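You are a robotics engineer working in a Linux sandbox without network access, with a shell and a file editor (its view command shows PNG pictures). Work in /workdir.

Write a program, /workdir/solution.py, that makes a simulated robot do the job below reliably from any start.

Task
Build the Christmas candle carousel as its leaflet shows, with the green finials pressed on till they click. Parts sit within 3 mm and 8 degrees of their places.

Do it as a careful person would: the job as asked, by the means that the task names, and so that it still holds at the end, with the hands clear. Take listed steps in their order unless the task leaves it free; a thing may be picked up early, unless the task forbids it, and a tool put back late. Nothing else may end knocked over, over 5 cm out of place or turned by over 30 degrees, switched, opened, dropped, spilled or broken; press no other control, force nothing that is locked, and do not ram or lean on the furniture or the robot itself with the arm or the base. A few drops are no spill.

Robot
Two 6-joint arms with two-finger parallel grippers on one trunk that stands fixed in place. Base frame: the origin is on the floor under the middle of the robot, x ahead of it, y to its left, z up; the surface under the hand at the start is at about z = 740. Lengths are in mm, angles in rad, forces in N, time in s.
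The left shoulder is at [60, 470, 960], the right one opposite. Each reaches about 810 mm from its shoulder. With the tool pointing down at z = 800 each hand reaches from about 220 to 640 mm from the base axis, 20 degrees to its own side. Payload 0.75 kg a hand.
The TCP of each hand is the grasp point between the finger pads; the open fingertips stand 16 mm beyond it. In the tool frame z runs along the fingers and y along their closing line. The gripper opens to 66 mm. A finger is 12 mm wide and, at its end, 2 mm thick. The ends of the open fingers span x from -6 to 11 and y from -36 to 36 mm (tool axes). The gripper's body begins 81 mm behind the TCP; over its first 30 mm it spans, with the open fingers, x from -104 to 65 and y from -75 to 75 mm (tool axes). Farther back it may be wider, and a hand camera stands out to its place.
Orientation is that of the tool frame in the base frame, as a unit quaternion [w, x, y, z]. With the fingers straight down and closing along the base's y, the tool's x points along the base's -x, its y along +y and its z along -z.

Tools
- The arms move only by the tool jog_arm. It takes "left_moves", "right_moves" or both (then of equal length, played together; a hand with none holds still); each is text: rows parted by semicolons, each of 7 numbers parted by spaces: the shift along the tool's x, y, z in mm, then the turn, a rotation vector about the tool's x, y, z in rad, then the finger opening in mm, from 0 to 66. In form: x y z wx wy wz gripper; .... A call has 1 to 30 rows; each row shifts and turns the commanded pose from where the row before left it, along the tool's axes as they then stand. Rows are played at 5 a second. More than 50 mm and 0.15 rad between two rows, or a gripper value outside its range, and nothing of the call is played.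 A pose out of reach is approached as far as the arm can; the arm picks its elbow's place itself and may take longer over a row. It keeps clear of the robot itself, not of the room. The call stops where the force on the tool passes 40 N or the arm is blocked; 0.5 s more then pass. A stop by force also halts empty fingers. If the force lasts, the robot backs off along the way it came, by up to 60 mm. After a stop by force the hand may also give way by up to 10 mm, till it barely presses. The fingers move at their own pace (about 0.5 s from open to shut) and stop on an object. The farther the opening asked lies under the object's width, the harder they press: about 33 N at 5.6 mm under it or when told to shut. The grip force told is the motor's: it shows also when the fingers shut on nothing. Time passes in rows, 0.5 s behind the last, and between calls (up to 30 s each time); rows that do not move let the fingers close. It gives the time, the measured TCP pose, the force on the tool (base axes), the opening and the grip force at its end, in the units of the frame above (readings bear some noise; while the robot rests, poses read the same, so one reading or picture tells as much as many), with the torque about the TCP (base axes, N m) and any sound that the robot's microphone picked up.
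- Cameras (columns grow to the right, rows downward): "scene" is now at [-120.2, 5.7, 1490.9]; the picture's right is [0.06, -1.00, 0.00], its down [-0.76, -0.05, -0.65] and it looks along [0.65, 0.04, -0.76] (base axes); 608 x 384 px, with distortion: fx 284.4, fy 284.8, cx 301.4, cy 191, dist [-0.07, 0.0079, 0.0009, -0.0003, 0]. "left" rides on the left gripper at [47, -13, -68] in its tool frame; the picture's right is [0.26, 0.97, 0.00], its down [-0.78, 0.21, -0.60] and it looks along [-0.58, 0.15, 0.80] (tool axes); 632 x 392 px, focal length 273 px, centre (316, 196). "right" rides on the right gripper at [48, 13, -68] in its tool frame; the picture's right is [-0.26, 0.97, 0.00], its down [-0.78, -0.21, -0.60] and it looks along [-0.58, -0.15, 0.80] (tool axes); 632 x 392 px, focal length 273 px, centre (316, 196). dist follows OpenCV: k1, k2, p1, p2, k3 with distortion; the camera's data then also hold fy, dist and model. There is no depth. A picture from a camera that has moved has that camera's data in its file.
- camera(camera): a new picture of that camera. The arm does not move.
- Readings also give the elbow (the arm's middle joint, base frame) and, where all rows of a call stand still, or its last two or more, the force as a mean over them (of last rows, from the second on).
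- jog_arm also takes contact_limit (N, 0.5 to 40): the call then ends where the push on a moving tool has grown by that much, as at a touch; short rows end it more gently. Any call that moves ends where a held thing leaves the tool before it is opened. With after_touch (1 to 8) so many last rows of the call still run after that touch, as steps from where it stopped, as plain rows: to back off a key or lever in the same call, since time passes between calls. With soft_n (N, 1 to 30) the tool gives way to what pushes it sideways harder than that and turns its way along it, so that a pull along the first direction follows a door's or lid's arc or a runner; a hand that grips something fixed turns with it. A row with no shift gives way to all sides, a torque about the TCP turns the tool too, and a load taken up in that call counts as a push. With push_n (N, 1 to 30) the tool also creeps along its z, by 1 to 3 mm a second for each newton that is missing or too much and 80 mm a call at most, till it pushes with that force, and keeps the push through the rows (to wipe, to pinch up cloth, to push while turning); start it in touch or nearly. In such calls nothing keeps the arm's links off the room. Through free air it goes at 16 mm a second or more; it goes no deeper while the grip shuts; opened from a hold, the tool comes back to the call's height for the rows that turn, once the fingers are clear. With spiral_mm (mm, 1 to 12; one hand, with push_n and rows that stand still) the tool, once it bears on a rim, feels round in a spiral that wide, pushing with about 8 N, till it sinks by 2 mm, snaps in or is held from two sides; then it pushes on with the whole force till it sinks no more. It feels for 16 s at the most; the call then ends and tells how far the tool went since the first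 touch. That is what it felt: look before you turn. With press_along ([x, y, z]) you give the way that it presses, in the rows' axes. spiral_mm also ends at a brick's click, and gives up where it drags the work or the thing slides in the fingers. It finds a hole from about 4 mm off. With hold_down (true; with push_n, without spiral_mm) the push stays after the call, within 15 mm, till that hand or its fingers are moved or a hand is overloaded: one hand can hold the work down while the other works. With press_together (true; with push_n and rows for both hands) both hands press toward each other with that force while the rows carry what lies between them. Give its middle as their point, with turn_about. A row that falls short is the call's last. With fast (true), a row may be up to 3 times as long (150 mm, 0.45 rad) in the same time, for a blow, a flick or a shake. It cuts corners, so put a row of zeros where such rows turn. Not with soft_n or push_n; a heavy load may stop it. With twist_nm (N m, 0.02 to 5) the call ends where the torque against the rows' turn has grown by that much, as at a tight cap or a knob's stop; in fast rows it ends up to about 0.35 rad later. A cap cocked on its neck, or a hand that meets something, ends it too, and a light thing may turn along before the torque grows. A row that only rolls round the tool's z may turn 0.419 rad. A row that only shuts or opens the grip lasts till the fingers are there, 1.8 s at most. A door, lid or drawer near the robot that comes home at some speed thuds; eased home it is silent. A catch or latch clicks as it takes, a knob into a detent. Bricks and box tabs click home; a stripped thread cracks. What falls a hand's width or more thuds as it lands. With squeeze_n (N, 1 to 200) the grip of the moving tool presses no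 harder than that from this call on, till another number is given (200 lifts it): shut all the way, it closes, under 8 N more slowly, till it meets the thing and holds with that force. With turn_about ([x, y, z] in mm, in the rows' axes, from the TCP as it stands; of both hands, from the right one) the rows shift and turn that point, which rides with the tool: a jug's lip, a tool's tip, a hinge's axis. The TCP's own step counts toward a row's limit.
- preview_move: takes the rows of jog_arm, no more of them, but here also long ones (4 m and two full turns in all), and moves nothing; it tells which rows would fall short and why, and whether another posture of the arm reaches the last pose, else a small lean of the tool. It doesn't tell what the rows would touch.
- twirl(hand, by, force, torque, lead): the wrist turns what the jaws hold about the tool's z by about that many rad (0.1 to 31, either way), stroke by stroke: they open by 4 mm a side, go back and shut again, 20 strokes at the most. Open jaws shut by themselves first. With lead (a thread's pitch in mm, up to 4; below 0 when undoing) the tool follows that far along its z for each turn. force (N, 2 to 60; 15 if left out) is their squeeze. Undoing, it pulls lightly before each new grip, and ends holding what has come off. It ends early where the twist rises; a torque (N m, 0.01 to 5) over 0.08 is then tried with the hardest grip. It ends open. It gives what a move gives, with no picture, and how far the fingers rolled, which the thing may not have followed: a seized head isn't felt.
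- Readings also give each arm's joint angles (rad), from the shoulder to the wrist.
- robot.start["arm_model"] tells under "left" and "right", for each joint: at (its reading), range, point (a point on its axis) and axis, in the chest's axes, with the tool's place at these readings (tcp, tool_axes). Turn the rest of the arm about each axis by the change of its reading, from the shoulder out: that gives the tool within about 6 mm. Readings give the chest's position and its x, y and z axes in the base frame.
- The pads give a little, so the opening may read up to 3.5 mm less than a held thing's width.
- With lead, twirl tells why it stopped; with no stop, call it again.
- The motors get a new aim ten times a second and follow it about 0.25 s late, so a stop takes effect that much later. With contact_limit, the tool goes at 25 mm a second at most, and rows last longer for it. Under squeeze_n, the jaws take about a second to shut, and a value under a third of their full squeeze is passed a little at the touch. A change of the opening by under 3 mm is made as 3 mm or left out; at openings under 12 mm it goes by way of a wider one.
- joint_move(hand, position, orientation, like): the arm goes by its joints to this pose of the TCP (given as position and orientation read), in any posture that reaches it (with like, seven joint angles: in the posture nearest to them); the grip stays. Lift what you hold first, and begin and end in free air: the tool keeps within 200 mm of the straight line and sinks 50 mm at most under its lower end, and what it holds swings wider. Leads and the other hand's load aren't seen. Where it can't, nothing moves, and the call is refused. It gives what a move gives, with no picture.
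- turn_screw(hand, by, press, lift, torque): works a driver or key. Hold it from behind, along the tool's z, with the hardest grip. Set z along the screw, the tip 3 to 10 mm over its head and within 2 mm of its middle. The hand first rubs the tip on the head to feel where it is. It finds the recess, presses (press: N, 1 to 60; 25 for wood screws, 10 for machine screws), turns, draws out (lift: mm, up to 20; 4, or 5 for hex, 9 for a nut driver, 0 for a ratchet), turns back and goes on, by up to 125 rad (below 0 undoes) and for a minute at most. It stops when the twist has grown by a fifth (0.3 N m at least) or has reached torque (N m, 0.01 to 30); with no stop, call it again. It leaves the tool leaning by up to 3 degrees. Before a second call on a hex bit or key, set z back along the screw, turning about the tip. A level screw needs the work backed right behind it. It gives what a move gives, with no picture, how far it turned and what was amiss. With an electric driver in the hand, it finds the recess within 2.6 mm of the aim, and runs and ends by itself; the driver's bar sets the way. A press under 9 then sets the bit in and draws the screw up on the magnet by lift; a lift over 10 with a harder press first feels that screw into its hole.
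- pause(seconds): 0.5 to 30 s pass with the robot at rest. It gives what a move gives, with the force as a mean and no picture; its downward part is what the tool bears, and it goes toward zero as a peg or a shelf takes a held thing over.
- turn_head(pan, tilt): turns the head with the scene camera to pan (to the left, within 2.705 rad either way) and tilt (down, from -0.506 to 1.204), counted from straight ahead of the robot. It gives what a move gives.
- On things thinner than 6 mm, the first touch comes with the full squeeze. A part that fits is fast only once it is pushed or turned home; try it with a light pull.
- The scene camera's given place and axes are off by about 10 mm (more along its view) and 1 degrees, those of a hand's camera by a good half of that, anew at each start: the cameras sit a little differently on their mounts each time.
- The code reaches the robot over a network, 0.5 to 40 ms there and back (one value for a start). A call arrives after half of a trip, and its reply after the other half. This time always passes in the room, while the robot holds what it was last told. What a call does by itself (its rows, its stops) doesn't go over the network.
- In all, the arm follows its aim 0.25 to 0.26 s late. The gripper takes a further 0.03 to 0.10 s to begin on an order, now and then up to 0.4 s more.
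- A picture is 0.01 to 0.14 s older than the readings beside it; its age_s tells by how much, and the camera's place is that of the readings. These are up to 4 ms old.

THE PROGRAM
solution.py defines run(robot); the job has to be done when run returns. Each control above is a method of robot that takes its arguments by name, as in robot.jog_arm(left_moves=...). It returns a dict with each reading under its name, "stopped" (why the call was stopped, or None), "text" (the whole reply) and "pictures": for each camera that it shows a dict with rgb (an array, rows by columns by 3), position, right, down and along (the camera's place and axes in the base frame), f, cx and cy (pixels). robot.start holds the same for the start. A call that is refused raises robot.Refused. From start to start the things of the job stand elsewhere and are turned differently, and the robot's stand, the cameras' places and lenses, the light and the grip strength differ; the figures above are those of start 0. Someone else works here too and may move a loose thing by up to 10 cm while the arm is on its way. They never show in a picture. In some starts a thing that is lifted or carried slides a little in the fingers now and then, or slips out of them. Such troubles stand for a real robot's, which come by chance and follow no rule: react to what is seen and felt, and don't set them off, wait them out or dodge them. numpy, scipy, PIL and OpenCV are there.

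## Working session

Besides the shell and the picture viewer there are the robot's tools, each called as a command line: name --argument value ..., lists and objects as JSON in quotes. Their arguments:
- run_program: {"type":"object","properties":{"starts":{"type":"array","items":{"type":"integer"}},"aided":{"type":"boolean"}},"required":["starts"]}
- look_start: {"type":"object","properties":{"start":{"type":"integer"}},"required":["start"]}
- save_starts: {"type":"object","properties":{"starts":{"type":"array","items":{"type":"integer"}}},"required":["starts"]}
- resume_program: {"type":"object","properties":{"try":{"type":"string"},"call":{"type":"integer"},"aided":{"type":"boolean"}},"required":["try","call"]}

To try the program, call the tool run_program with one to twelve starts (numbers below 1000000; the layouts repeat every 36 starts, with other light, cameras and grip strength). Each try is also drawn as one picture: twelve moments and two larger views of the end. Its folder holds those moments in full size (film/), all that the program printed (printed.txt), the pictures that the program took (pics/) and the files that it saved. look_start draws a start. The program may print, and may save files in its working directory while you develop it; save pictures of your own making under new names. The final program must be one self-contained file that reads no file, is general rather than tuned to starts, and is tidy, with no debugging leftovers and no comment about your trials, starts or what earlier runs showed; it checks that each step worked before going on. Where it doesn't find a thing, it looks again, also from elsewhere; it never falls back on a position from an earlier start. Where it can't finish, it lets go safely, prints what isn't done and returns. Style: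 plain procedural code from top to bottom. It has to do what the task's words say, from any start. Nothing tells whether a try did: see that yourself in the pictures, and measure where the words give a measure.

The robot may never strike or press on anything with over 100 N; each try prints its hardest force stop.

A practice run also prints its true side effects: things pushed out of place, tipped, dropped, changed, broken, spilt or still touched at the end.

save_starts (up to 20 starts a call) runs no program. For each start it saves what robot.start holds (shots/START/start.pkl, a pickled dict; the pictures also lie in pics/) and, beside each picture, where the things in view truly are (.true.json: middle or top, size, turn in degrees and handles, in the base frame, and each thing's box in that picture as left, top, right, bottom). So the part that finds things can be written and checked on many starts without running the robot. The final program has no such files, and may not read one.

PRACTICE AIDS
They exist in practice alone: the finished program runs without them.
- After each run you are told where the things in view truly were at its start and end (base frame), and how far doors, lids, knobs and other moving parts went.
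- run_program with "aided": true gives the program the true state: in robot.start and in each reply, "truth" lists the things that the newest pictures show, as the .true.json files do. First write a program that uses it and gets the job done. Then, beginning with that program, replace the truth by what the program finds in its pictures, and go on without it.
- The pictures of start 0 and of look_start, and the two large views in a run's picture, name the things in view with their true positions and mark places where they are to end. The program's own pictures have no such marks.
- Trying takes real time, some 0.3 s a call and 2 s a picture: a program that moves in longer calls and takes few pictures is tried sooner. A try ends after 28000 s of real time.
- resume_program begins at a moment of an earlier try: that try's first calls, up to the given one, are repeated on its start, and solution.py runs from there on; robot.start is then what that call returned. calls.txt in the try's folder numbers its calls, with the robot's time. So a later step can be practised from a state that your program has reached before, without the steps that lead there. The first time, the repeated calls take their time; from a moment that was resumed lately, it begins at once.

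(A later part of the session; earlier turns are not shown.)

View /workdir/tmp/a.png

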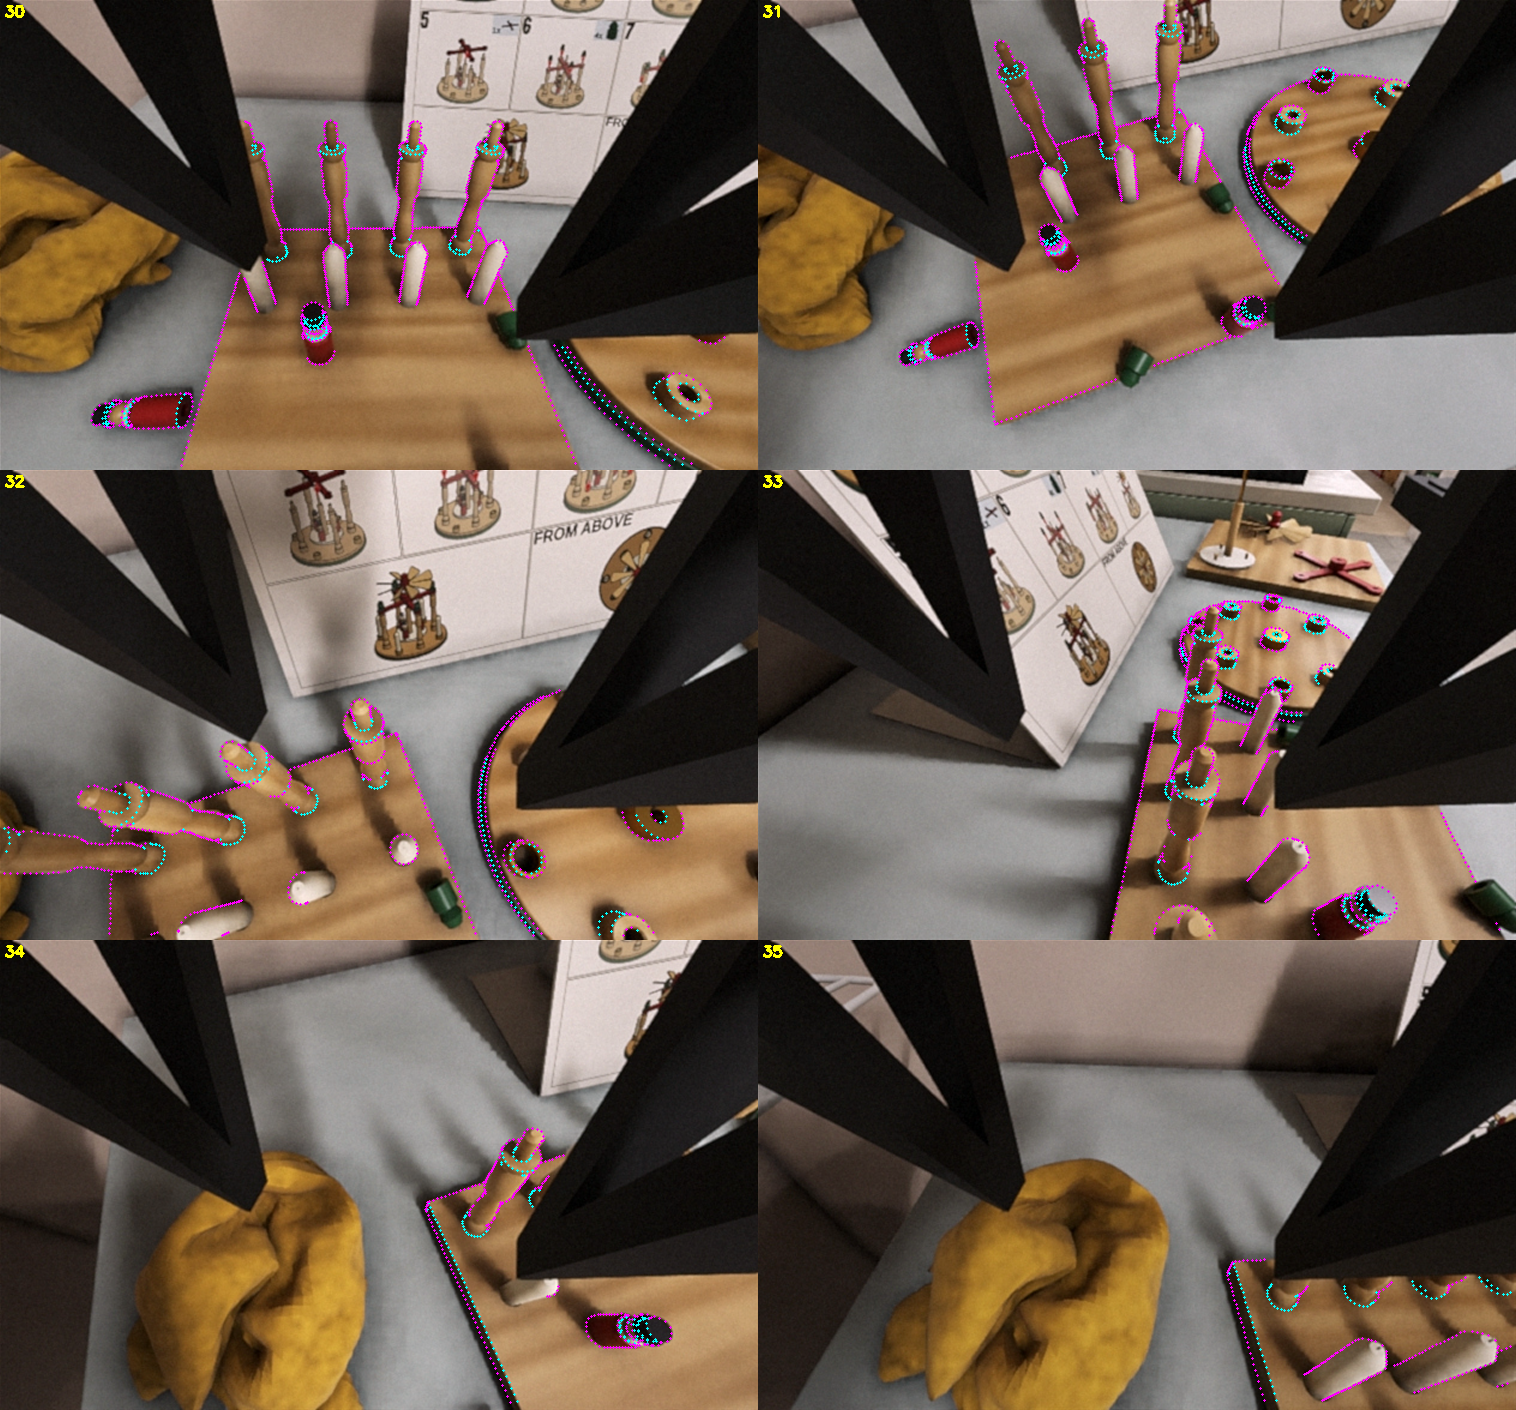

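```bash
cd /workdir && ls src dev && wc -l src/*.py && cat src/a_geom.py src/b_shapes.py src/c_vision.py
```

```text
dev:
basecams.pkl
common.py
draw.py
ed.py
g_arm.py
g_arm2.py
g_arm3.py
g_base.py
g_fing.py
g_fing2.py
g_fing3.py
g_fing4.py
g_hand.py
g_intr.py
g_parts.py
g_parts2.py
g_rotor.py
g_small.py
g_small2.py
g_small3.py
hooks.py
show.py
t_boards.py
t_cal.py
t_col.py
t_col2.py
t_dbg.py
t_find.py
t_plan.py
t_rect.py
t_scene.py
x_post.py
x_small.py
x_survey.py

src:
a_geom.py
b_shapes.py
c_vision.py
d_arm.py
e_clear.py
f_move.py
g_look.py
h_find.py
i_calibrate.py
j_plan.py
k_skills.py
z_main.py
  107 src/a_geom.py
   94 src/b_shapes.py
  269 src/c_vision.py
   87 src/d_arm.py
   89 src/e_clear.py
  143 src/f_move.py
   86 src/g_look.py
  289 src/h_find.py
  139 src/i_calibrate.py
  142 src/j_plan.py
  148 src/k_skills.py
   53 src/z_main.py
 1646 total
"""Builds the candle carousel in the leaflet's order: platform, singers, pillars, cross, finials, candles, rotor.

All things are found by laying their known shapes on the edges in the pictures. The arms are calibrated against the
carousel's base. One hand sets a part while the other hand's camera watches, so that part and seat are seen from two
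sides. Lengths are in mm, angles in rad, poses are 4 by 4 matrices.
"""
import cv2
import numpy as np
from scipy.optimize import least_squares
from scipy.spatial import ConvexHull
from scipy.spatial.transform import Rotation


class Trouble(Exception):
    """A step did not work."""


# ---------------------------------------------------------------- poses

def length(v):
    return np.linalg.norm(v, axis=-1)


def unit(v):
    return np.asarray(v, float) / np.maximum(length(v), 1e-12)[..., None]


def wrap(a, period=2 * np.pi):
    return (a + period / 2) % period - period / 2


def angle(a, b):
    return np.arccos(np.clip((unit(a) * unit(b)).sum(-1), -1, 1))


def shift(position):
    position = np.asarray(position, float)
    T = np.tile(np.eye(4), position.shape[:-1] + (1, 1))
    T[..., :3, 3] = position
    return T


def rise(height):
    return shift(np.multiply.outer(height, [0, 0, 1]))


def hinge(axis, a):
    i, j = (axis + 1) % 3, (axis + 2) % 3
    T = np.tile(np.eye(4), np.shape(a) + (1, 1))
    T[..., i, i] = T[..., j, j] = np.cos(a)
    T[..., j, i], T[..., i, j] = np.sin(a), -np.sin(a)
    return T


def rx(a):
    return hinge(0, a)


def ry(a):
    return hinge(1, a)


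def rz(a):
    return hinge(2, a)


def twist(x):
    """The pose that a shift and a rotation vector make."""
    T = shift(x[:3])
    T[:3, :3] = cv2.Rodrigues(np.array(x[3:], float))[0]
    return T


def inverse(T):
    return np.linalg.inv(T)


def between(A, B):
    """Shift and rotation vector, in the axes of A, that lead from pose A to pose B."""
    D = inverse(A) @ B
    return np.concatenate([D[..., :3, 3], Rotation.from_matrix(D[..., :3, :3]).as_rotvec()], -1)


def apply(T, points):
    points = np.asarray(points, float)
    return points @ np.swapaxes(T[..., :3, :3], -1, -2) + (T[..., None, :3, 3] if points.ndim > 1 else T[..., :3, 3])


def heading(v):
    return np.arctan2(v[..., 1], v[..., 0])


def lean(T):
    return np.arccos(np.clip(T[..., 2, 2], -1, 1))


def grid(*values):
    """All combinations of the values, one in a row."""
    return np.stack(np.meshgrid(*values, indexing='ij'), -1).reshape(-1, len(values)).astype(float)


def around(count, period=2 * np.pi):
    return np.arange(count) * period / count


def ring(radius, count, first=0.0):
    return radius * np.c_[np.cos(first + around(count)), np.sin(first + around(count))]
# ---------------------------------------------------------------- shapes of the things

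UNKNOWN, WOOD, YELLOW, RED, GREEN, PALE, BLACK = range(7)
TABLE_TOP, BOARD = 740.0, 18.0


def make_shape(lathes=(), blocks=(), bulk=()):
    """A shape of upright turned pieces and eight-cornered blocks. A piece is (x, y, profile); its profile runs
    upward on the outside in rows (radius, height), with a colour where a new one begins. The bulk is what the hands
    keep clear of: upright rounded boxes (x, y, half length, half width, radius, bottom, top)."""
    cones, rims, lines, solids = [], [], [], []
    corners = [(x + s * (a + r), y + s * (b + r), z) for x, y, a, b, r, *ends in bulk for s, z in zip((-1, 1), ends)]
    for x, y, profile in lathes:
        paint, last = UNKNOWN, None
        for low, high in zip(profile, profile[1:]):
            (r0, z0), (r1, z1) = low[:2], high[:2]
            paint = low[2] if len(low) > 2 else paint
            facing = unit([z1 - z0, r0 - r1])
            cones.append((x, y, r0, z0, r1, z1 if abs(z1 - z0) > 0.02 else z0 + 0.02, paint))
            if last is not None:
                rims.append((x, y, r0, z0, *last, *facing, len(low) > 2 or last @ facing < 0.6))
            last = facing
            corners += [(x - r1, y - r1, z1), (x + r1, y + r1, z1)]
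    for points, paint in blocks:
        lines += [np.r_[points[i], points[i + step]] for i in range(8) for step in (1, 2, 4) if not i & step]
        corners += list(points)
        solids.append((ConvexHull(points).equations, paint))
    low, high = np.min(corners, 0), np.max(corners, 0)
    return dict(cones=np.reshape(cones, (-1, 7)), rims=np.reshape(rims, (-1, 9)), lines=np.reshape(lines, (-1, 6)),
                blocks=solids, bulk=np.reshape(bulk, (-1, 7)), middle=(low + high) / 2, reach=length(high - low) / 2)


def posts(places, radius, bottom, top):
    return [(x, y, 0, 0, radius, bottom, top) for x, y in places]


def slab(half_x, half_y, bottom, top, colour=None):
    """A box; one without a colour is only a space to keep out of."""
    blocks = [] if colour is None else [(grid((-half_x, half_x), (-half_y, half_y), (bottom, top)), colour)]
    return make_shape(blocks=blocks, bulk=[(0, 0, half_x, half_y, 0, bottom, top)])


def turned(profile, stages, lathes=(), blocks=(), bulk=()):
    """A shape round one turned piece, whose bulk is given in stages (radius, bottom, top)."""
    return make_shape([(0, 0, profile), *lathes], blocks, [(0, 0, 0, 0, *stage) for stage in stages] + list(bulk))


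def collars(places, outer, inner, top, colour):
    return [(x, y, [(0, 18.3, colour), (outer, 18.3), (outer, top), (inner, top), (inner, 18.3)]) for x, y in places]


SOCKETS, CUPS, PEGS = ring(73.5, 4, np.pi / 4), ring(89, 4), ring(31, 3)
BLADE = np.array([(r, s * half, z) for r, half in ((12, 3.2), (74, 15)) for s in (-1, 1) for z in (-0.6, 0.6)])

SHAPES = dict(
    base=turned([(0, 0, GREEN), (103.6, 0), (104.6, 2), (104.6, 9.5), (101.7, 10.5, WOOD), (101.7, 17.3), (100.7, 18.3),
                 (0, 18.3)], [(104.6, 0, 10.5), (101.7, 10.5, 18.3), (13.8, 18, 31)],
                collars([(0, 0)], 13.75, 4.2, 31.1, YELLOW) + collars(SOCKETS, 11.4, 5.25, 31.1, WOOD)
                + collars(CUPS, 10.2, 8.25, 31.5, YELLOW),
                bulk=posts(SOCKETS, 11.4, 18, 31) + posts(CUPS, 10.2, 18, 31.5)),
    rack=slab(107, 107, 0, BOARD, WOOD),
    board=slab(149.5, 139, 0, BOARD, WOOD),
    leaflet=make_shape(blocks=[(grid((0, 1), (-215, 215), (0, 304)), PALE)], bulk=[(25, 0, 25, 215, 10, 0, 314)]),
    platform=turned([(0, -18, YELLOW), (2, -18), (3.5, -16.5), (3.5, -5.9, PALE), (46, -5.9), (46, 0), (6.85, 0, WOOD),
                     (6.85, 77), (5.85, 78), (2.75, 78, YELLOW), (2.75, 150), (1.75, 151), (0, 151)],
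                    [(46, -6, 0), (7, 0, 78), (3, 78, 151)],
                    [(x, y, [(0, 0, WOOD), (2.75, 0), (2.75, 8.4), (1.75, 9.4), (0, 9.4)]) for x, y in PEGS],
                    bulk=posts(PEGS, 3, 0, 9.4)),
    singer=turned([(0, 0, RED), (9.5, 0), (8.6, 26), (6.5, 28.8, PALE), (7.6, 29.2), (7.6, 32), (4.6, 32.6, WOOD),
                   (6.3, 35.2), (6.3, 37.7), (5, 41.3, BLACK), (7.4, 41.3), (7.4, 42.8), (5.3, 42.8), (5.8, 50),
                   (0, 50)], [(9.5, 0, 28), (7.6, 28, 50)]),
    pillar=turned([(0, 0, WOOD), (3, 0), (4.5, 1.5), (4.5, 11), (9.1, 11), (9.1, 18.3), (6.3, 23.5), (7.95, 32),
                   (7.7, 39), (6, 56), (5.9, 67.4), (8.3, 73.8), (8.5, 99.3), (7, 103.5), (9, 108), (9, 111.5),
                   (3.9, 111.5), (3.9, 127.5), (2.4, 129), (0, 129)], [(4.5, 0, 11), (9, 11, 111.5), (4, 111.5, 129)]),
    cross=turned([(0, 0, RED), (12.5, 0), (12.5, 21.7), (4, 21.7), (4, 0)], [(12.5, 0, 22)],
                 [(x, y, [(0, 0, RED), (11, 0), (11, 7.5), (4.5, 7.5), (4.5, 0)]) for x, y in ring(73.5, 4)],
                 [(apply(rz(a), grid((8, 66), (-7, 7), (0, 7))), RED) for a in around(4)],
                 posts(ring(73.5, 4), 11, 0, 7.5) + [(0, 0, 70, 7, 0, 0, 7), (0, 0, 7, 70, 0, 0, 7)]),
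    finial=turned([(0, 0, GREEN), (8.5, 0), (8.1, 11), (5.6, 14), (7, 17.5), (4.9, 22), (0, 24)],
                  [(8.5, 0, 12), (7, 12, 24)]),
    candle=turned([(0, 0, PALE), (6, 0), (7, 1), (7, 63), (3.1, 70), (0, 70.5)], [(7, 0, 66), (4, 66, 73)]),
    rotor=turned([(0, 0, RED), (12.9, 0), (12.9, 14.9), (9, 17.2), (8.8, 31), (5.4, 34.7), (0, 37)],
                 [(75, 0, 14.5), (9, 14.5, 37)],
                 blocks=[(apply(rise(7.2) @ rz(a) @ rx(0.455), BLADE), WOOD) for a in around(8)]))

PAD_X, FINGERTIP = 2.5, 16.0


def finger_shape(width):
    """The two wedges of the fingers at this opening, in the tool's axes."""
    sections = (((4.8, 0, FINGERTIP), (20, 5.1, -30)), ((4.8, 1.65, FINGERTIP), (15.3, 24, -30)))
    wedge = np.array([((PAD_X if z > 0 else 0.5) + s * half, width / 2 + y, z)
                      for s in (-1, 1) for face in sections for half, y, z in face])
    return make_shape(blocks=[(wedge * [1, side, 1], BLACK) for side in (-1, 1)])
# ---------------------------------------------------------------- fitting shapes to pictures

EDGE_NOISE = 1.3


def edge_signs():
    """For two colours: the rgb weights that grow from the first to the second, or zeros if none do."""
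    signs = np.zeros((7, 7, 3), np.float32)
    for others, colour, sign in (([WOOD, YELLOW, GREEN, PALE, BLACK, UNKNOWN], RED, (1.5, -2.5, 0.5)),
                                 ([WOOD, YELLOW, PALE, UNKNOWN], GREEN, (-2.4, 2.0, -0.8)),
                                 ([PALE], WOOD, (1.5, 0.3, -2.0)), ([PALE], YELLOW, (1.0, 0.3, -2.2)),
                                 ([WOOD, PALE, UNKNOWN], BLACK, (-0.7, -0.7, -0.7))):
        signs[others, colour], signs[colour, others] = sign, np.negative(sign)
    return signs


EDGE_SIGN = edge_signs()


def node(T, shape=None, parent=None, **more):
    """A thing or a camera: its pose T counts from its parent's."""
    return dict(T=T, shape=shape, parent=parent, **more)


def world(item):
    return item['T'] if item['parent'] is None else world(item['parent']) @ item['T']


def hang(item, parent, T):
    """Gives the item this parent and this pose in the room."""
    item.update(parent=parent, T=T if parent is None else inverse(world(parent)) @ T)


def among(item, items):
    return any(item is other for other in items)


def lineage(item):
    return [] if item is None else [item] + lineage(item['parent'])


def project(view, points):
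    """Pixels of points given in the camera's axes."""
    return points[..., :2] / np.maximum(points[..., 2:], 1.0) * view['f'] + view['centre']


def sight(view, pixels):
    """Directions, in the camera's axes, in which pixels look."""
    flat = (np.asarray(pixels, float) - view['centre']) / view['f']
    return unit(np.concatenate([flat, np.ones(flat.shape[:-1] + (1,))], -1))


def lookup(image, pixels, outside=0):
    """Values of an image at a 2-d array of pixels."""
    return cv2.remap(image, pixels.astype(np.float32), None, cv2.INTER_LINEAR,
                     borderMode=cv2.BORDER_CONSTANT, borderValue=(outside,) * 4)


def cast(shape, eye, rays):
    """Distance and colour of what rays from the eye meet first, all in the shape's axes."""
    depth = np.full(len(rays), np.inf)
    colour = np.full(len(rays), UNKNOWN)
    if len(shape['cones']):
        x, y, r0, z0, r1, z1, paint = shape['cones'].T
        middle = np.c_[x, y, (z0 + z1) / 2] - eye
        reach = np.maximum(r0, r1) ** 2 + (z1 - z0) ** 2 / 4
        i, j = np.nonzero((middle ** 2).sum(1) - (rays @ middle.T) ** 2 < reach)
        d, slope = rays[i], ((r1 - r0) / (z1 - z0))[j]
        ex, ey, er = eye[0] - x[j], eye[1] - y[j], r0[j] + slope * (eye[2] - z0[j])
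        a = d[:, 0] ** 2 + d[:, 1] ** 2 - (slope * d[:, 2]) ** 2 + 1e-14
        b = ex * d[:, 0] + ey * d[:, 1] - er * slope * d[:, 2]
        square = b * b - a * (ex * ex + ey * ey - er * er)
        t = (np.sqrt(np.abs(square)) * [[-1], [1]] - b) / a
        share = (eye[2] + t * d[:, 2] - z0[j]) / (z1 - z0)[j]
        t = np.where((square > 0) & (share >= 0) & (share <= 1) & (t > 0), t, np.inf).min(0)
        order = np.argsort(-t)[np.isinf(t).sum():]
        depth[i[order]], colour[i[order]] = t[order], paint[j[order]]
    for planes, paint in shape['blocks']:
        rate = rays @ planes[:, :3].T + 1e-12
        t = -(planes[:, :3] @ eye + planes[:, 3]) / rate
        enter, leave = np.where(rate < 0, t, -np.inf).max(1), np.where(rate > 0, t, np.inf).min(1)
        hit = (enter < leave) & (enter > 0) & (enter < depth)
        depth[hit], colour[hit] = enter[hit], paint
    return depth, colour


def cast_all(view, things, rays):
    """Distance, colour and number of the thing that each of a camera's rays meets first."""
    depth = np.full(len(rays), np.inf)
    colour, owner = np.full(len(rays), UNKNOWN), np.full(len(rays), -1)
    camera = world(view)
    for number, thing in enumerate(things):
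        T = inverse(world(thing)) @ camera
        local = rays @ T[:3, :3].T
        middle = thing['shape']['middle'] - T[:3, 3]
        near = np.nonzero(middle @ middle - (local @ middle) ** 2 < thing['shape']['reach'] ** 2)[0]
        if len(near):
            t, paint = cast(thing['shape'], T[:3, 3], local[near])
            first = t < depth[near]
            depth[near[first]], colour[near[first]], owner[near[first]] = t[first], paint[first], number
    return depth, colour, owner


def spread(counts):
    """For runs of the given lengths: each member's run, and its place from 0 to 1 in that run."""
    run = np.repeat(np.arange(len(counts)), counts)
    return run, (np.arange(len(run)) - (np.cumsum(counts) - counts)[run] + 0.5) / counts[run]


def outline(shape, eye, spacing):
    """Points and tangents on all lines of a shape that may show as edges from the eye."""
    lines = shape['lines']
    if len(shape['cones']):
        x, y, r0, z0, r1, z1 = shape['cones'].T[:6]
        cosine = (r0 + (r1 - r0) / (z1 - z0) * (eye[2] - z0)) / (np.hypot(eye[0] - x, eye[1] - y) + 1e-9)
        grazed = (np.abs(cosine) < 1) & (z1 > z0 + 0.1)
        for sign in (-1, 1):
            a = np.arctan2(eye[1] - y, eye[0] - x) + sign * np.arccos(np.clip(cosine, -1, 1))
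            c, s = np.cos(a), np.sin(a)
            lines = np.r_[lines, np.c_[x + r0 * c, y + r0 * s, z0, x + r1 * c, y + r1 * s, z1][grazed]]
    span = lines[:, 3:] - lines[:, :3]
    run, share = spread(np.round(np.linalg.norm(span, axis=1) / spacing).astype(int))
    points, tangents = lines[run, :3] + span[run] * share[:, None], unit(span[run])
    run, share = spread(np.round(2 * np.pi * shape['rims'][:, 2] / spacing).astype(int))
    x, y, r, z, out0, up0, out1, up1, sharp = shape['rims'][run].T
    c, s = np.cos(2 * np.pi * share), np.sin(2 * np.pi * share)
    out, up = (eye[0] - x) * c + (eye[1] - y) * s - r, eye[2] - z
    front0, front1 = out0 * out + up0 * up > 0, out1 * out + up1 * up > 0
    shows = np.where(sharp > 0, front0 | front1, front0 != front1)
    return (np.r_[points, np.c_[x + r * c, y + r * s, z][shows]],
            np.r_[tangents, np.c_[-s, c, 0 * c][shows]])


def edges_of(view, thing, scene, gap=3.0):
    """The edge points of a thing that a view should show, with the colours on both sides."""
    T = inverse(world(view)) @ world(thing)
    eye = inverse(T)[:3, 3]
    distance = max(np.linalg.norm(thing['shape']['middle'] - eye), 70)
    local, tangents = outline(thing['shape'], eye, gap * distance / view['f'])
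    points = apply(T, local)
    pixels = project(view, points)
    keep = (points[:, 2] > 25) & in_sight(view, pixels)
    local, points, pixels = local[keep], points[keep], pixels[keep]
    normals = unit(project(view, points + tangents[keep] @ T[:3, :3].T * 0.05) - pixels)[:, ::-1] * [1, -1]
    depth, colour, owner = cast_all(view, scene, sight(view, np.r_[pixels - normals, pixels + normals]))
    distance = np.linalg.norm(points, axis=1)
    behind, colour = depth.reshape(2, -1) - distance, colour.reshape(2, -1)
    own = owner.reshape(2, -1) == [other is thing for other in scene].index(True)
    slack = 3 + distance / 60
    keep = (behind.min(0) > -slack) & (own & (np.abs(behind) < slack)).any(0)
    crease = (colour[0] == colour[1]) & (behind.max(0) < slack)
    return dict(local=local[keep], normals=normals[keep], colours=colour.T[keep], crease=crease[keep])


def value_at(image, pixels):
    places = np.clip(pixels + 0.5, 0, np.array(image.shape[::-1]) - 1).astype(int)
    return image[places[..., 1], places[..., 0]]


def in_sight(view, pixels):
    return value_at(view['free'], pixels)


def edge_strength(change, colours):
    """How well colour changes across edges (edges by places by rgb) agree with the expected colours."""
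    size = np.linalg.norm(change, axis=-1)
    expected = EDGE_SIGN[colours[:, 0], colours[:, 1]]
    signed = np.einsum('npc,nc->np', change, expected)
    return np.where(expected.any(1)[:, None], np.clip(signed, 0, size), size)


def find_edges(view, edges, pixels, reach):
    """How far along its normal each edge point's match lies, and how distinct it is."""
    steps = np.arange(-reach - 1, reach + 1.01, 0.5)
    places = pixels[:, None] + edges['normals'][:, None] * steps[:, None]
    profile = cv2.remap(view['smooth'], places.astype(np.float32), None, cv2.INTER_CUBIC)
    change = (profile[:, 2:] - profile[:, :-2]) / (profile.mean((1, 2), keepdims=True) + 25)
    strength = edge_strength(change, edges['colours'])
    before, here, after = strength[:, :-2], strength[:, 1:-1], strength[:, 2:]
    steps = steps[2:-2]
    merit = np.where((here >= before) & (here > after), np.sqrt(here) * np.exp(-0.7 * (steps / reach) ** 2), 0)
    best = (np.arange(len(pixels)), merit.argmax(1))
    bend = np.minimum(before[best] - 2 * here[best] + after[best], -1e-9)
    offset = steps[best[1]] + np.clip(0.25 * (before[best] - after[best]) / bend, -0.25, 0.25)
    return offset, np.clip((here[best] - 0.03) / 0.12, 0, 1) * (merit[best] > 0)


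def fit(views, things, free, scene=(), reaches=(6, 4, 3, 2, 2)):
    """Moves the free nodes, given as (node, spread of shift and turn in its own axes), till
    the edges of the things lie on those in the views. Notes in each thing which share of
    its edges was found, and returns the covariance of the free poses."""
    scene = list(things) + [other for other in scene if not among(other, things)]
    priors = [item['T'].copy() for item, _ in free]
    stiffness = np.zeros((6 * len(free),) * 2)
    for k, (_, sigma) in enumerate(free):
        sigma = np.asarray(sigma, float)
        stiffness[6 * k:6 * k + 6, 6 * k:6 * k + 6] = np.linalg.inv(sigma if sigma.ndim == 2 else np.diag(sigma ** 2))
    normal = stiffness
    for reach in reaches:
        matches = []
        for view in views:
            for thing in things:
                edges = edges_of(view, thing, scene, 4.0 if reach > 3 else 2.5)
                if len(edges['local']):
                    pixels = project(view, apply(inverse(world(view)) @ world(thing), edges['local']))
                    offset, weight = find_edges(view, edges, pixels, reach)
                    matches.append((view, thing, edges, (pixels * edges['normals']).sum(1) + offset, weight))
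        for softness in (0.6, 0.35, 0.25):
            for thing in things:
                thing.update(edge_count=0, edge_hits=0.0, share=0.0)
            normal = stiffness.copy()
            pull = -stiffness @ np.concatenate([between(prior, item['T']) for prior, (item, _) in zip(priors, free)])
            for view, thing, edges, found, weight in matches:
                to_camera = inverse(world(view))
                points = apply(to_camera @ world(thing), edges['local'])
                n = edges['normals']
                miss = found - (project(view, points) * n).sum(1)
                slope = np.c_[n, -(n * points[:, :2]).sum(1) / points[:, 2]] * view['f'] / points[:, 2:]
                rows = np.zeros((len(n), len(pull)))
                for k, (item, _) in enumerate(free):
                    sign = among(item, lineage(thing)) - among(item, lineage(view))
                    if sign:
                        T = to_camera @ world(item)
                        rows[:, 6 * k:6 * k + 3] = sign * slope @ T[:3, :3]
                        rows[:, 6 * k + 3:6 * k + 6] = sign * np.cross(points - T[:3, 3], slope) @ T[:3, :3]
                worth = np.where(edges['crease'], 0.4, 1.0)
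                trust = worth * weight / (1 + (miss / (softness * reach)) ** 2) / EDGE_NOISE ** 2
                normal += rows.T @ (rows * trust[:, None])
                pull += rows.T @ (trust * miss)
                thing['edge_count'] += worth.sum()
                thing['edge_hits'] += (worth * np.minimum(2 * weight, 1) * (np.abs(miss) < 1)).sum()
                thing['share'] = thing['edge_hits'] / thing['edge_count']
            step = np.linalg.solve(normal, pull)
            for k, (item, _) in enumerate(free):
                item['T'] = item['T'] @ twist(step[6 * k:6 * k + 6])
    return np.linalg.inv(normal)


def edge_scores(view, edges, pixels):
    """Mean distinctness of edges at other places (edges by places by 2)."""
    n = edges['normals'].astype(np.float32)[:, None]
    change = lookup(view['across'], pixels) * n[..., :1] + lookup(view['downward'], pixels) * n[..., 1:]
    worth = np.where(edges['crease'], 0.4, 1.0)
    return worth @ np.minimum(edge_strength(change, edges['colours']) / 0.12, 1) / worth.sum()


def colour_bits(image):
    """For each pixel, one bit for every colour that it may be."""
    hue, strength, light = np.moveaxis(cv2.cvtColor(image + 2, cv2.COLOR_RGB2HSV), -1, 0)
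    tinted = strength * light > 7
    masks = {RED: tinted & (np.abs(wrap(hue + 5, 360)) < 18) & (strength > 0.24),
             GREEN: tinted & (np.abs(hue - 127) < 51) & (strength > 0.18),
             BLACK: (light < 40) | (light < 85) & (strength < 0.35),
             YELLOW: (np.abs(hue - 42) < 11) & (strength > 0.65),
             WOOD: tinted & (np.abs(hue - 33) < 18) & (strength > 0.21),
             PALE: (strength < 0.4) & (light > 35)}
    return sum(mask.astype(np.uint8) << colour for colour, mask in masks.items())


def make_view(rgb, f, centre, T, parent=None):
    """A picture with its camera, prepared for the search for edges."""
    image = rgb.astype(np.float32)
    smooth, soft = cv2.GaussianBlur(image, (0, 0), 0.7), cv2.GaussianBlur(image, (0, 0), 1.2)
    level = cv2.GaussianBlur(image.mean(2), (0, 0), 3)[..., None] + 25
    free = np.zeros(rgb.shape[:2], bool)
    free[4:-4, 4:-4] = True
    return node(T, None, parent, f=f, centre=np.array(centre, float), free=free, smooth=smooth,
                colours=colour_bits(smooth), across=cv2.Sobel(soft, cv2.CV_32F, 1, 0) / 8 / level,
                downward=cv2.Sobel(soft, cv2.CV_32F, 0, 1) / 8 / level)
```

```bash
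cd /workdir && cat src/d_arm.py src/e_clear.py src/f_move.py
```

```text
# ---------------------------------------------------------------- the arms' geometry

UPPER_ARM, FOREARM, HAND = np.array([59.55, 0, 300]), 300.0, 199.75
LOWEST = np.array([-2.0, -1.8, 0.04, -3.05, -1.83, -3.05])
HIGHEST = np.array([2.0, 1.25, 2.85, 3.05, 2.2, 3.05])
PARKED = np.array([0.0, -0.75, 2.0, 0.0, 1.6, 0.0])
POINTING_DOWN = ry(np.pi)
ARMS, THINGS, SURROUNDINGS = [], [], []


def make_arm(robot, name, side):
    mount = shift([48.8, -12.5 * side, -67.7]) @ rz(-0.26 * side) @ ry(-0.638) @ rz(np.pi / 2)
    return dict(robot=robot, name=name, side=side, shoulder=np.array([60, 470.0 * side, 960]), mount=mount,
                tint=np.ones(3), footing=np.eye(4), offsets=np.zeros(6), flange=np.eye(4), trim=np.eye(4), fixes=[],
                command=None, opening=66.0, held=None)


def other_arm(arm):
    return ARMS[arm is ARMS[0]]


def links(arm, q):
    """Poses of shoulder, elbow, wrist and tool at the joint angles q."""
    q = np.moveaxis(np.asarray(q, float), -1, 0)
    shoulder = shift(arm['shoulder']) @ rz(q[0]) @ ry(q[1])
    elbow = shoulder @ shift(UPPER_ARM) @ ry(q[2])
    wrist = elbow @ rise(FOREARM) @ rz(q[3]) @ ry(q[4])
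    return shoulder, elbow, wrist, wrist @ rise(HAND) @ rz(q[5])


def tool_at(arm, q):
    """Where the calibrated tool is when the joints read q."""
    return arm['trim'] @ arm['footing'] @ links(arm, q + arm['offsets'])[3] @ arm['flange']


def joints_for(arm, T, bent):
    """Joint readings that bring the tool to T with the wrist bent this way (1 or -1); the arm is straight if T is
    out of reach."""
    T = inverse(arm['trim'] @ arm['footing']) @ T @ inverse(arm['flange'])
    wrist = T[..., :3, 3] - HAND * T[..., :3, 2] - arm['shoulder']
    upper, kink = length(UPPER_ARM), np.arctan2(UPPER_ARM[0], UPPER_ARM[2])
    bend = np.arccos(np.clip((length(wrist) ** 2 - upper ** 2 - FOREARM ** 2) / (2 * upper * FOREARM), -1, 1))
    pitch = (np.arctan2(length(wrist[..., :2]), wrist[..., 2])
             - np.arctan2(FOREARM * np.sin(bend), upper + FOREARM * np.cos(bend)))
    rest = ry(-pitch - bend) @ rz(-heading(wrist)) @ T
    return np.stack([heading(wrist), pitch - kink, bend + kink,
                     np.arctan2(bent * rest[..., 1, 2], bent * rest[..., 0, 2]), bent * lean(rest),
                     np.arctan2(bent * rest[..., 2, 1], -bent * rest[..., 2, 0])], -1) - arm['offsets']


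def wrist_bent(arm, q):
    return np.sign(q[..., 4] + arm['offsets'][4])


def strain(arm, q, steering=True):
    """A cost of joint angles, endless where they are of no use. Steering needs a bent wrist."""
    margin = np.minimum(q - LOWEST, HIGHEST - q).min(-1)
    bend, wrist = q[..., 2] - 0.2, np.abs(q[..., 4] + arm['offsets'][4]) if steering else 1.0
    cost = (3 * np.maximum(0.25 - margin, 0) + 2 * np.maximum(0.6 - bend, 0) + 4 * np.maximum(0.55 - wrist, 0)
            + 0.1 * q[..., 3] ** 2 + 0.03 * q[..., 5] ** 2)
    return np.where((margin > 0.07) & (bend > 0.27) & (wrist > 0.3), cost, np.inf)


def joint_lines(arm, q):
    """A point on each joint's axis, and the axes."""
    shoulder, elbow, wrist, tool = (T[:3] for T in links(arm, q))
    return (np.array([shoulder[:, 3]] * 2 + [elbow[:, 3]] + [wrist[:, 3]] * 3),
            np.array([(0, 0, 1), shoulder[:, 1], elbow[:, 1], elbow[:, 2], wrist[:, 1], tool[:, 2]]))


def levers(arm, q, point=(0, 0, 0)):
    """How far a point of the tool moves for a turn of each joint."""
    places, axes = joint_lines(arm, q)
    return np.cross(axes, apply(links(arm, q)[3], point) - places)


def play_of(arm, q):
    """How far each joint's command lies off its reading under the arm's weight, and the friction's share to
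    either side of that."""
    places, axes = joint_lines(arm, q)
    torque = np.zeros(6)
    for mass, middle, joints in ((0.8, places[3] + 90 * axes[5], 6), (0.75, (places[2] + places[3]) / 2, 3),
                                 (0.8, 0.3 * places[1] + 0.7 * places[2], 2)):
        torque[:joints] += (np.cross(middle - places[:joints], [0, 0, -0.00981 * mass]) * axes[:joints]).sum(1)
    sag = [0, -4.3, 0, 0, -0.3, 0] - torque * [0, 2.85, 1.45, 13, 6, 0]
    friction = [2.3, 10.2, 4.0, 2.1, 2.8, 1.8] + np.abs(torque) * [0, 1.4, 0, 0, 0, 0]
    return sag / 1000, friction / 1000
# ---------------------------------------------------------------- keeping clear of things

def hand_balls():
    """Balls (x, y, z, radius) that fill the shut hand, and for each the side of the finger that it is on."""
    balls = []
    for z, count in ((15.1, 4), (13, 4), (10, 3), (6, 3), (1, 3), (-5, 3), (-13, 3), (-23, 3), (-35, 3), (-52, 3)):
        radius = min(0.8 + 0.24 * (FINGERTIP - z), 13)
        half = min(4.8 + 0.33 * (FINGERTIP - z), 26) - 0.8 * radius
        balls += [(PAD_X + x, side * radius, z, radius, side)
                  for x in np.linspace(-half, half, count) for side in (-1, 1)]
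    balls += [(x, y, -85, 16, 0) for x, y in grid((-16, 14), np.linspace(-62, 62, 7))]
    balls += [(-6, 0, -120, 33, 0), (-6, 0, -145, 33, 0), (-55, 0, -116, 27, 0), (-82, 0, -116, 29, 0),
              (57, 0, -82, 27, 0), (0, 0, -170, 42, 0), (0, 0, -200, 45, 0)]
    return np.array(balls)[:, :4], np.array(balls)[:, 4]


HAND_BALLS, FINGER_SIDES = hand_balls()


def balls_of(shape):
    """Balls that roughly fill a part."""
    balls = []
    for x, y, half_x, half_y, radius, bottom, top in shape['bulk']:
        if radius > 20:
            balls += [(*place, (bottom + top) / 2, 9) for place in ring(radius - 8, 20)]
        elif radius > 0:
            inset = min(radius, (top - bottom) / 2)
            balls += [(x, y, z, radius) for z in np.linspace(bottom + inset, top - inset, int((top - bottom) / 11) + 1)]
    return np.array(balls)


def arm_balls(arm, q, width, load=None):
    """Middles and radii of balls that fill hand, forearm and load, and how unsure the place of each is."""
    local, sides = HAND_BALLS, FINGER_SIDES
    doubt = np.clip(1 + (FINGERTIP - local[:, 2]) / 100, 1, 3)
    if load is not None:
        balls = balls_of(load['shape'])
        local = np.r_[local, np.c_[apply(load['T'], balls[:, :3]), balls[:, 3]]]
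        doubt, sides = np.r_[doubt, np.ones(len(balls))], np.r_[sides, np.zeros(len(balls))]
    tool = tool_at(arm, q)
    hand = apply(tool, local[:, :3]) + np.multiply.outer(width, sides / 2)[..., None] * tool[..., None, :3, 1]
    forearm = apply(links(arm, q + arm['offsets'])[1], grid([0], [0], [0, 70, 130, 190, 245]))
    return np.concatenate([hand, forearm], -2), np.r_[local[:, 3], [42] * 5], np.r_[doubt, [3] * 5]


def distances(points, things, beyond=np.inf):
    """Distances from points to the bulk of the things; those past beyond are not worked out."""
    flat = points.reshape(-1, 3).astype(np.float32)
    nearest = np.broadcast_to(beyond, points.shape[:-1]).astype(np.float32).ravel()
    squares = (flat ** 2).sum(1)
    for thing in things:
        T, shape = world(thing).astype(np.float32), thing['shape']
        middle = apply(T, shape['middle']).astype(np.float32)
        near = np.nonzero(squares - flat @ (2 * middle) + middle @ middle < (nearest + float(shape['reach'])) ** 2)[0]
        if len(near):
            px, py, pz = T[:3, :3].T @ (flat[near] - T[:3, 3]).T
            least = nearest[near]
            for x, y, half_x, half_y, radius, bottom, top in shape['bulk'].tolist():
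                dx, dy = np.maximum(np.abs(px - x) - half_x, 0), np.maximum(np.abs(py - y) - half_y, 0)
                out, up = np.sqrt(dx * dx + dy * dy) - radius, np.maximum(bottom - pz, pz - top)
                least = np.minimum(least, np.sqrt(np.maximum(out, 0) ** 2 + np.maximum(up, 0) ** 2))
            nearest[near] = least
    return nearest.reshape(points.shape[:-1])


def room(arm, q, width, things, load=None, enough=8.0):
    """The least gap between the arm at q and the things, in mm at the fingertips; other parts need more."""
    middles, radii, doubt = arm_balls(arm, q, width, load)
    return ((distances(middles, things, radii + enough * doubt) - radii) / doubt).min(-1)


HAND_BULK = make_shape(bulk=[(PAD_X, 0, 8, 40, 4, -10, 16), (0, 0, 20, 55, 6, -70, -10), (0, 0, 25, 70, 6, -100, -70),
                             (-17, 0, 82, 22, 6, -138, -62), (0, 0, 0, 0, 45, -245, -100)])
FOREARM_BULK = make_shape(bulk=[(0, 0, 0, 0, 48, -45, 345)])


def arm_bulk(arm, q=None):
    q = arm['q'] if q is None else q
    return [node(tool_at(arm, q), HAND_BULK), node(links(arm, q)[1], FOREARM_BULK)]


def resting(*but):
    """The things that are in no hand, but for those given."""
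    left_out = [arm['held'] for arm in ARMS] + list(but)
    return [thing for thing in THINGS if not among(thing, left_out)]


def obstacles(*but):
    return resting(*but) + SURROUNDINGS
# ---------------------------------------------------------------- moving the arms

def hear(reply):
    """Notes the readings of a reply. The position reads finer than the joints, so it corrects them."""
    for arm in ARMS:
        name, mirror = arm['name'], -arm['side']
        q = np.array(reply[name + '_joint angles'])[[0, 1, 3, 4, 5, 6]] * [mirror, 1, 1, mirror, 1, mirror]
        q += (reply[name + '_position'] - links(arm, q)[3][:3, 3]) @ np.linalg.pinv(levers(arm, q))
        arm.update(q=q, width=reply[name + '_gripper_width'], force=np.array(reply[name + '_contact_force']))
    return reply


def joint_move(arm, command):
    """Sends the joints to a command; tells whether they went."""
    T, mirror = links(arm, command)[3], -arm['side']
    try:
        reply = hear(arm['robot'].joint_move(
            hand=arm['name'], position=T[:3, 3].tolist(),
            orientation=np.roll(Rotation.from_matrix(T[:3, :3]).as_quat(), 1).tolist(),
            like=np.insert(command * [mirror, 1, 1, mirror, 1, mirror], 2, 0).tolist()))
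    except arm['robot'].Refused as refusal:
        dbg('REFUSED', arm['name'], refusal, command)
        return False
    dbg(reply['stopped'] and ('JM STOPPED', reply['stopped']))
    arm['command'] = None if reply['stopped'] or np.abs(arm['q'] - command).max() > 0.15 else command
    return arm['command'] is not None


def jog(arm, rows, **options):
    text = ';'.join(' '.join('%.5f' % value for value in (*row, arm['opening'])) for row in rows)
    reply = hear(arm['robot'].jog_arm(**{arm['name'] + '_moves': text}, **options))
    if reply['stopped'] or 'out of reach' in reply['text'] or 'push_n' in options:
        dbg('JOG', arm['name'], reply['stopped'], reply['text'][:300])
        arm['command'] = None
    return reply


def grip(arm, opening):
    arm['opening'] = float(opening)
    return jog(arm, np.zeros((2, 6)))


def follow(arm, path, **options):
    """Leads the joints through the readings on a path, allowing for sag and friction. Returns the last reply."""
    if arm['command'] is None and not joint_move(arm, arm['q'] + play_of(arm, arm['q'])[0]):
        arm['command'] = arm['q']
    commands, last = [arm['command']], arm['q']
    for q in path:
        sag, friction = play_of(arm, q)
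        taut = np.clip(commands[-1] - last - sag, -friction, friction)
        moved = np.clip((q - last) / 0.0002, -1, 1)
        commands.append(q + sag + moved * friction + (1 - np.abs(moved)) * taut)
        last = q
    poses = links(arm, commands)[3]
    rows = []
    for start, end in zip(poses, poses[1:]):
        step = between(start, end)
        count = int(max(length(step[:3]) / 49, length(step[3:]) / 0.148)) + 1
        rows += [between(twist(step * k / count), twist(step * (k + 1) / count)) for k in range(count)]
    arm['command'] = commands[-1]
    for first in range(0, len(rows), 30):
        reply = jog(arm, rows[first:first + 30], **options)
        if arm['command'] is None:
            break
    return reply


def glide(arm, T, pace=8.0, **options):
    """Moves the tool straight to T, by so many mm a row."""
    start = tool_at(arm, arm['q'])
    step = between(start, T)
    count = int(max(length(step[:3]), 150 * length(step[3:])) / pace) + 2
    shares = np.arange(1, count + 1) / count
    poses = np.array([start @ twist(step * share) for share in 1.5 * shares - 0.5 * shares ** 2])
    path = joints_for(arm, poses, wrist_bent(arm, arm['q']))
    if np.abs(np.diff(np.r_[[arm['q']], path], axis=0)).max() > 0.6:
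        raise Trouble('the wrist cannot follow')
    return follow(arm, path, **options)


def settle(arm, T, point=(0, 0, 0), sideways=0.35, upward=1.0):
    """Nudges the arm till its readings put this point of the tool where the pose T has it."""
    for _ in range(7):
        miss = apply(T, point) - apply(tool_at(arm, arm['q']), point)
        dbg('  settle', miss)
        level = abs(miss[2]) < upward
        if arm['command'] is None or level and length(miss[:2]) < sideways:
            return
        used = np.array([1, not level, 1, 1, 1, 0])
        step = miss * [1, 1, not level] @ np.linalg.pinv(levers(arm, arm['q'], point) * used[:, None], 0.08)
        step = np.clip(0.8 * step, -0.01, 0.01)
        sag, friction = play_of(arm, arm['q'])
        way = np.sign(step) * (np.abs(step) > 0.0003)
        slack = np.maximum(friction - 0.002 - way * (arm['command'] - arm['q'] - sag), 0)
        start, arm['command'] = arm['command'], arm['command'] + step + way * slack
        jog(arm, [between(*links(arm, [start, arm['command']])[3])])


def detours(arm, q):
    """Joint readings that have the hand ever farther up and away from where it is at q."""
    T, raising = tool_at(arm, q), np.array([0, -1, 0.25, 0, 0, 0])
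    lifted = joints_for(arm, np.array([rise(60) @ T, rise(130) @ T, rise(40) @ T @ rise(-80)]), wrist_bent(arm, q))
    found = np.array([q + 0.15 * raising, lifted[0], lifted[1], q + 0.35 * raising, lifted[2], q + 0.6 * raising])
    return [q] + list(np.clip(found, LOWEST + 0.1, HIGHEST - 0.1))


def route(arm, goal):
    """Joint readings to pass on a free way to the goal, or None if there is none."""
    things = obstacles() + arm_bulk(other_arm(arm))
    ends = np.array([arm['q'], goal])
    wanted = np.clip(0.7 * room(arm, ends, arm['width'], things, arm['held'], 14), 0.5, 10)
    outward, inward = detours(arm, arm['q']), detours(arm, goal)
    best, best_room = None, 0.3
    for first, second in sorted(np.ndindex(len(outward), len(inward)), key=sum):
        stops = [outward[first]] * (first > 0) + [inward[second]] * (second > 0) + [goal]
        passed = np.concatenate([np.linspace(a, b, int(np.abs((b - a) * [3, 3, 2, 1, 1, 0.6]).max() / 0.04) + 2)[1:]
                                 for a, b in zip([arm['q']] + stops, stops)])
        away = np.abs(passed[:, None] - ends) @ [550, 550, 400, 150, 200, 80]
        needed = np.clip(away / 8, wanted, 12).min(1)
        least = (room(arm, passed, arm['width'], things, arm['held'], 14) / needed).min()
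        if least > best_room and min(q[2] for q in stops) > 0.4:
            best, best_room = stops, least
        if best_room >= 1:
            break
    dbg(best_room < 1 and ('route room', arm['name'], best_room, wanted))
    return best


def travel(arm, goal):
    """Moves the arm through free air to these joint readings."""
    stops = route(arm, goal)
    if stops is None:
        raise Trouble('no free way for the %s arm' % arm['name'])
    for q in stops:
        sag, friction = play_of(arm, q)
        if not joint_move(arm, q + sag + np.sign(q - arm['q']) * friction):
            raise Trouble('the %s arm did not get there' % arm['name'])
    arm['trim'] = np.eye(4)


def park(arm):
    if np.abs(arm['q'] - PARKED).max() > 0.1:
        travel(arm, PARKED)
```

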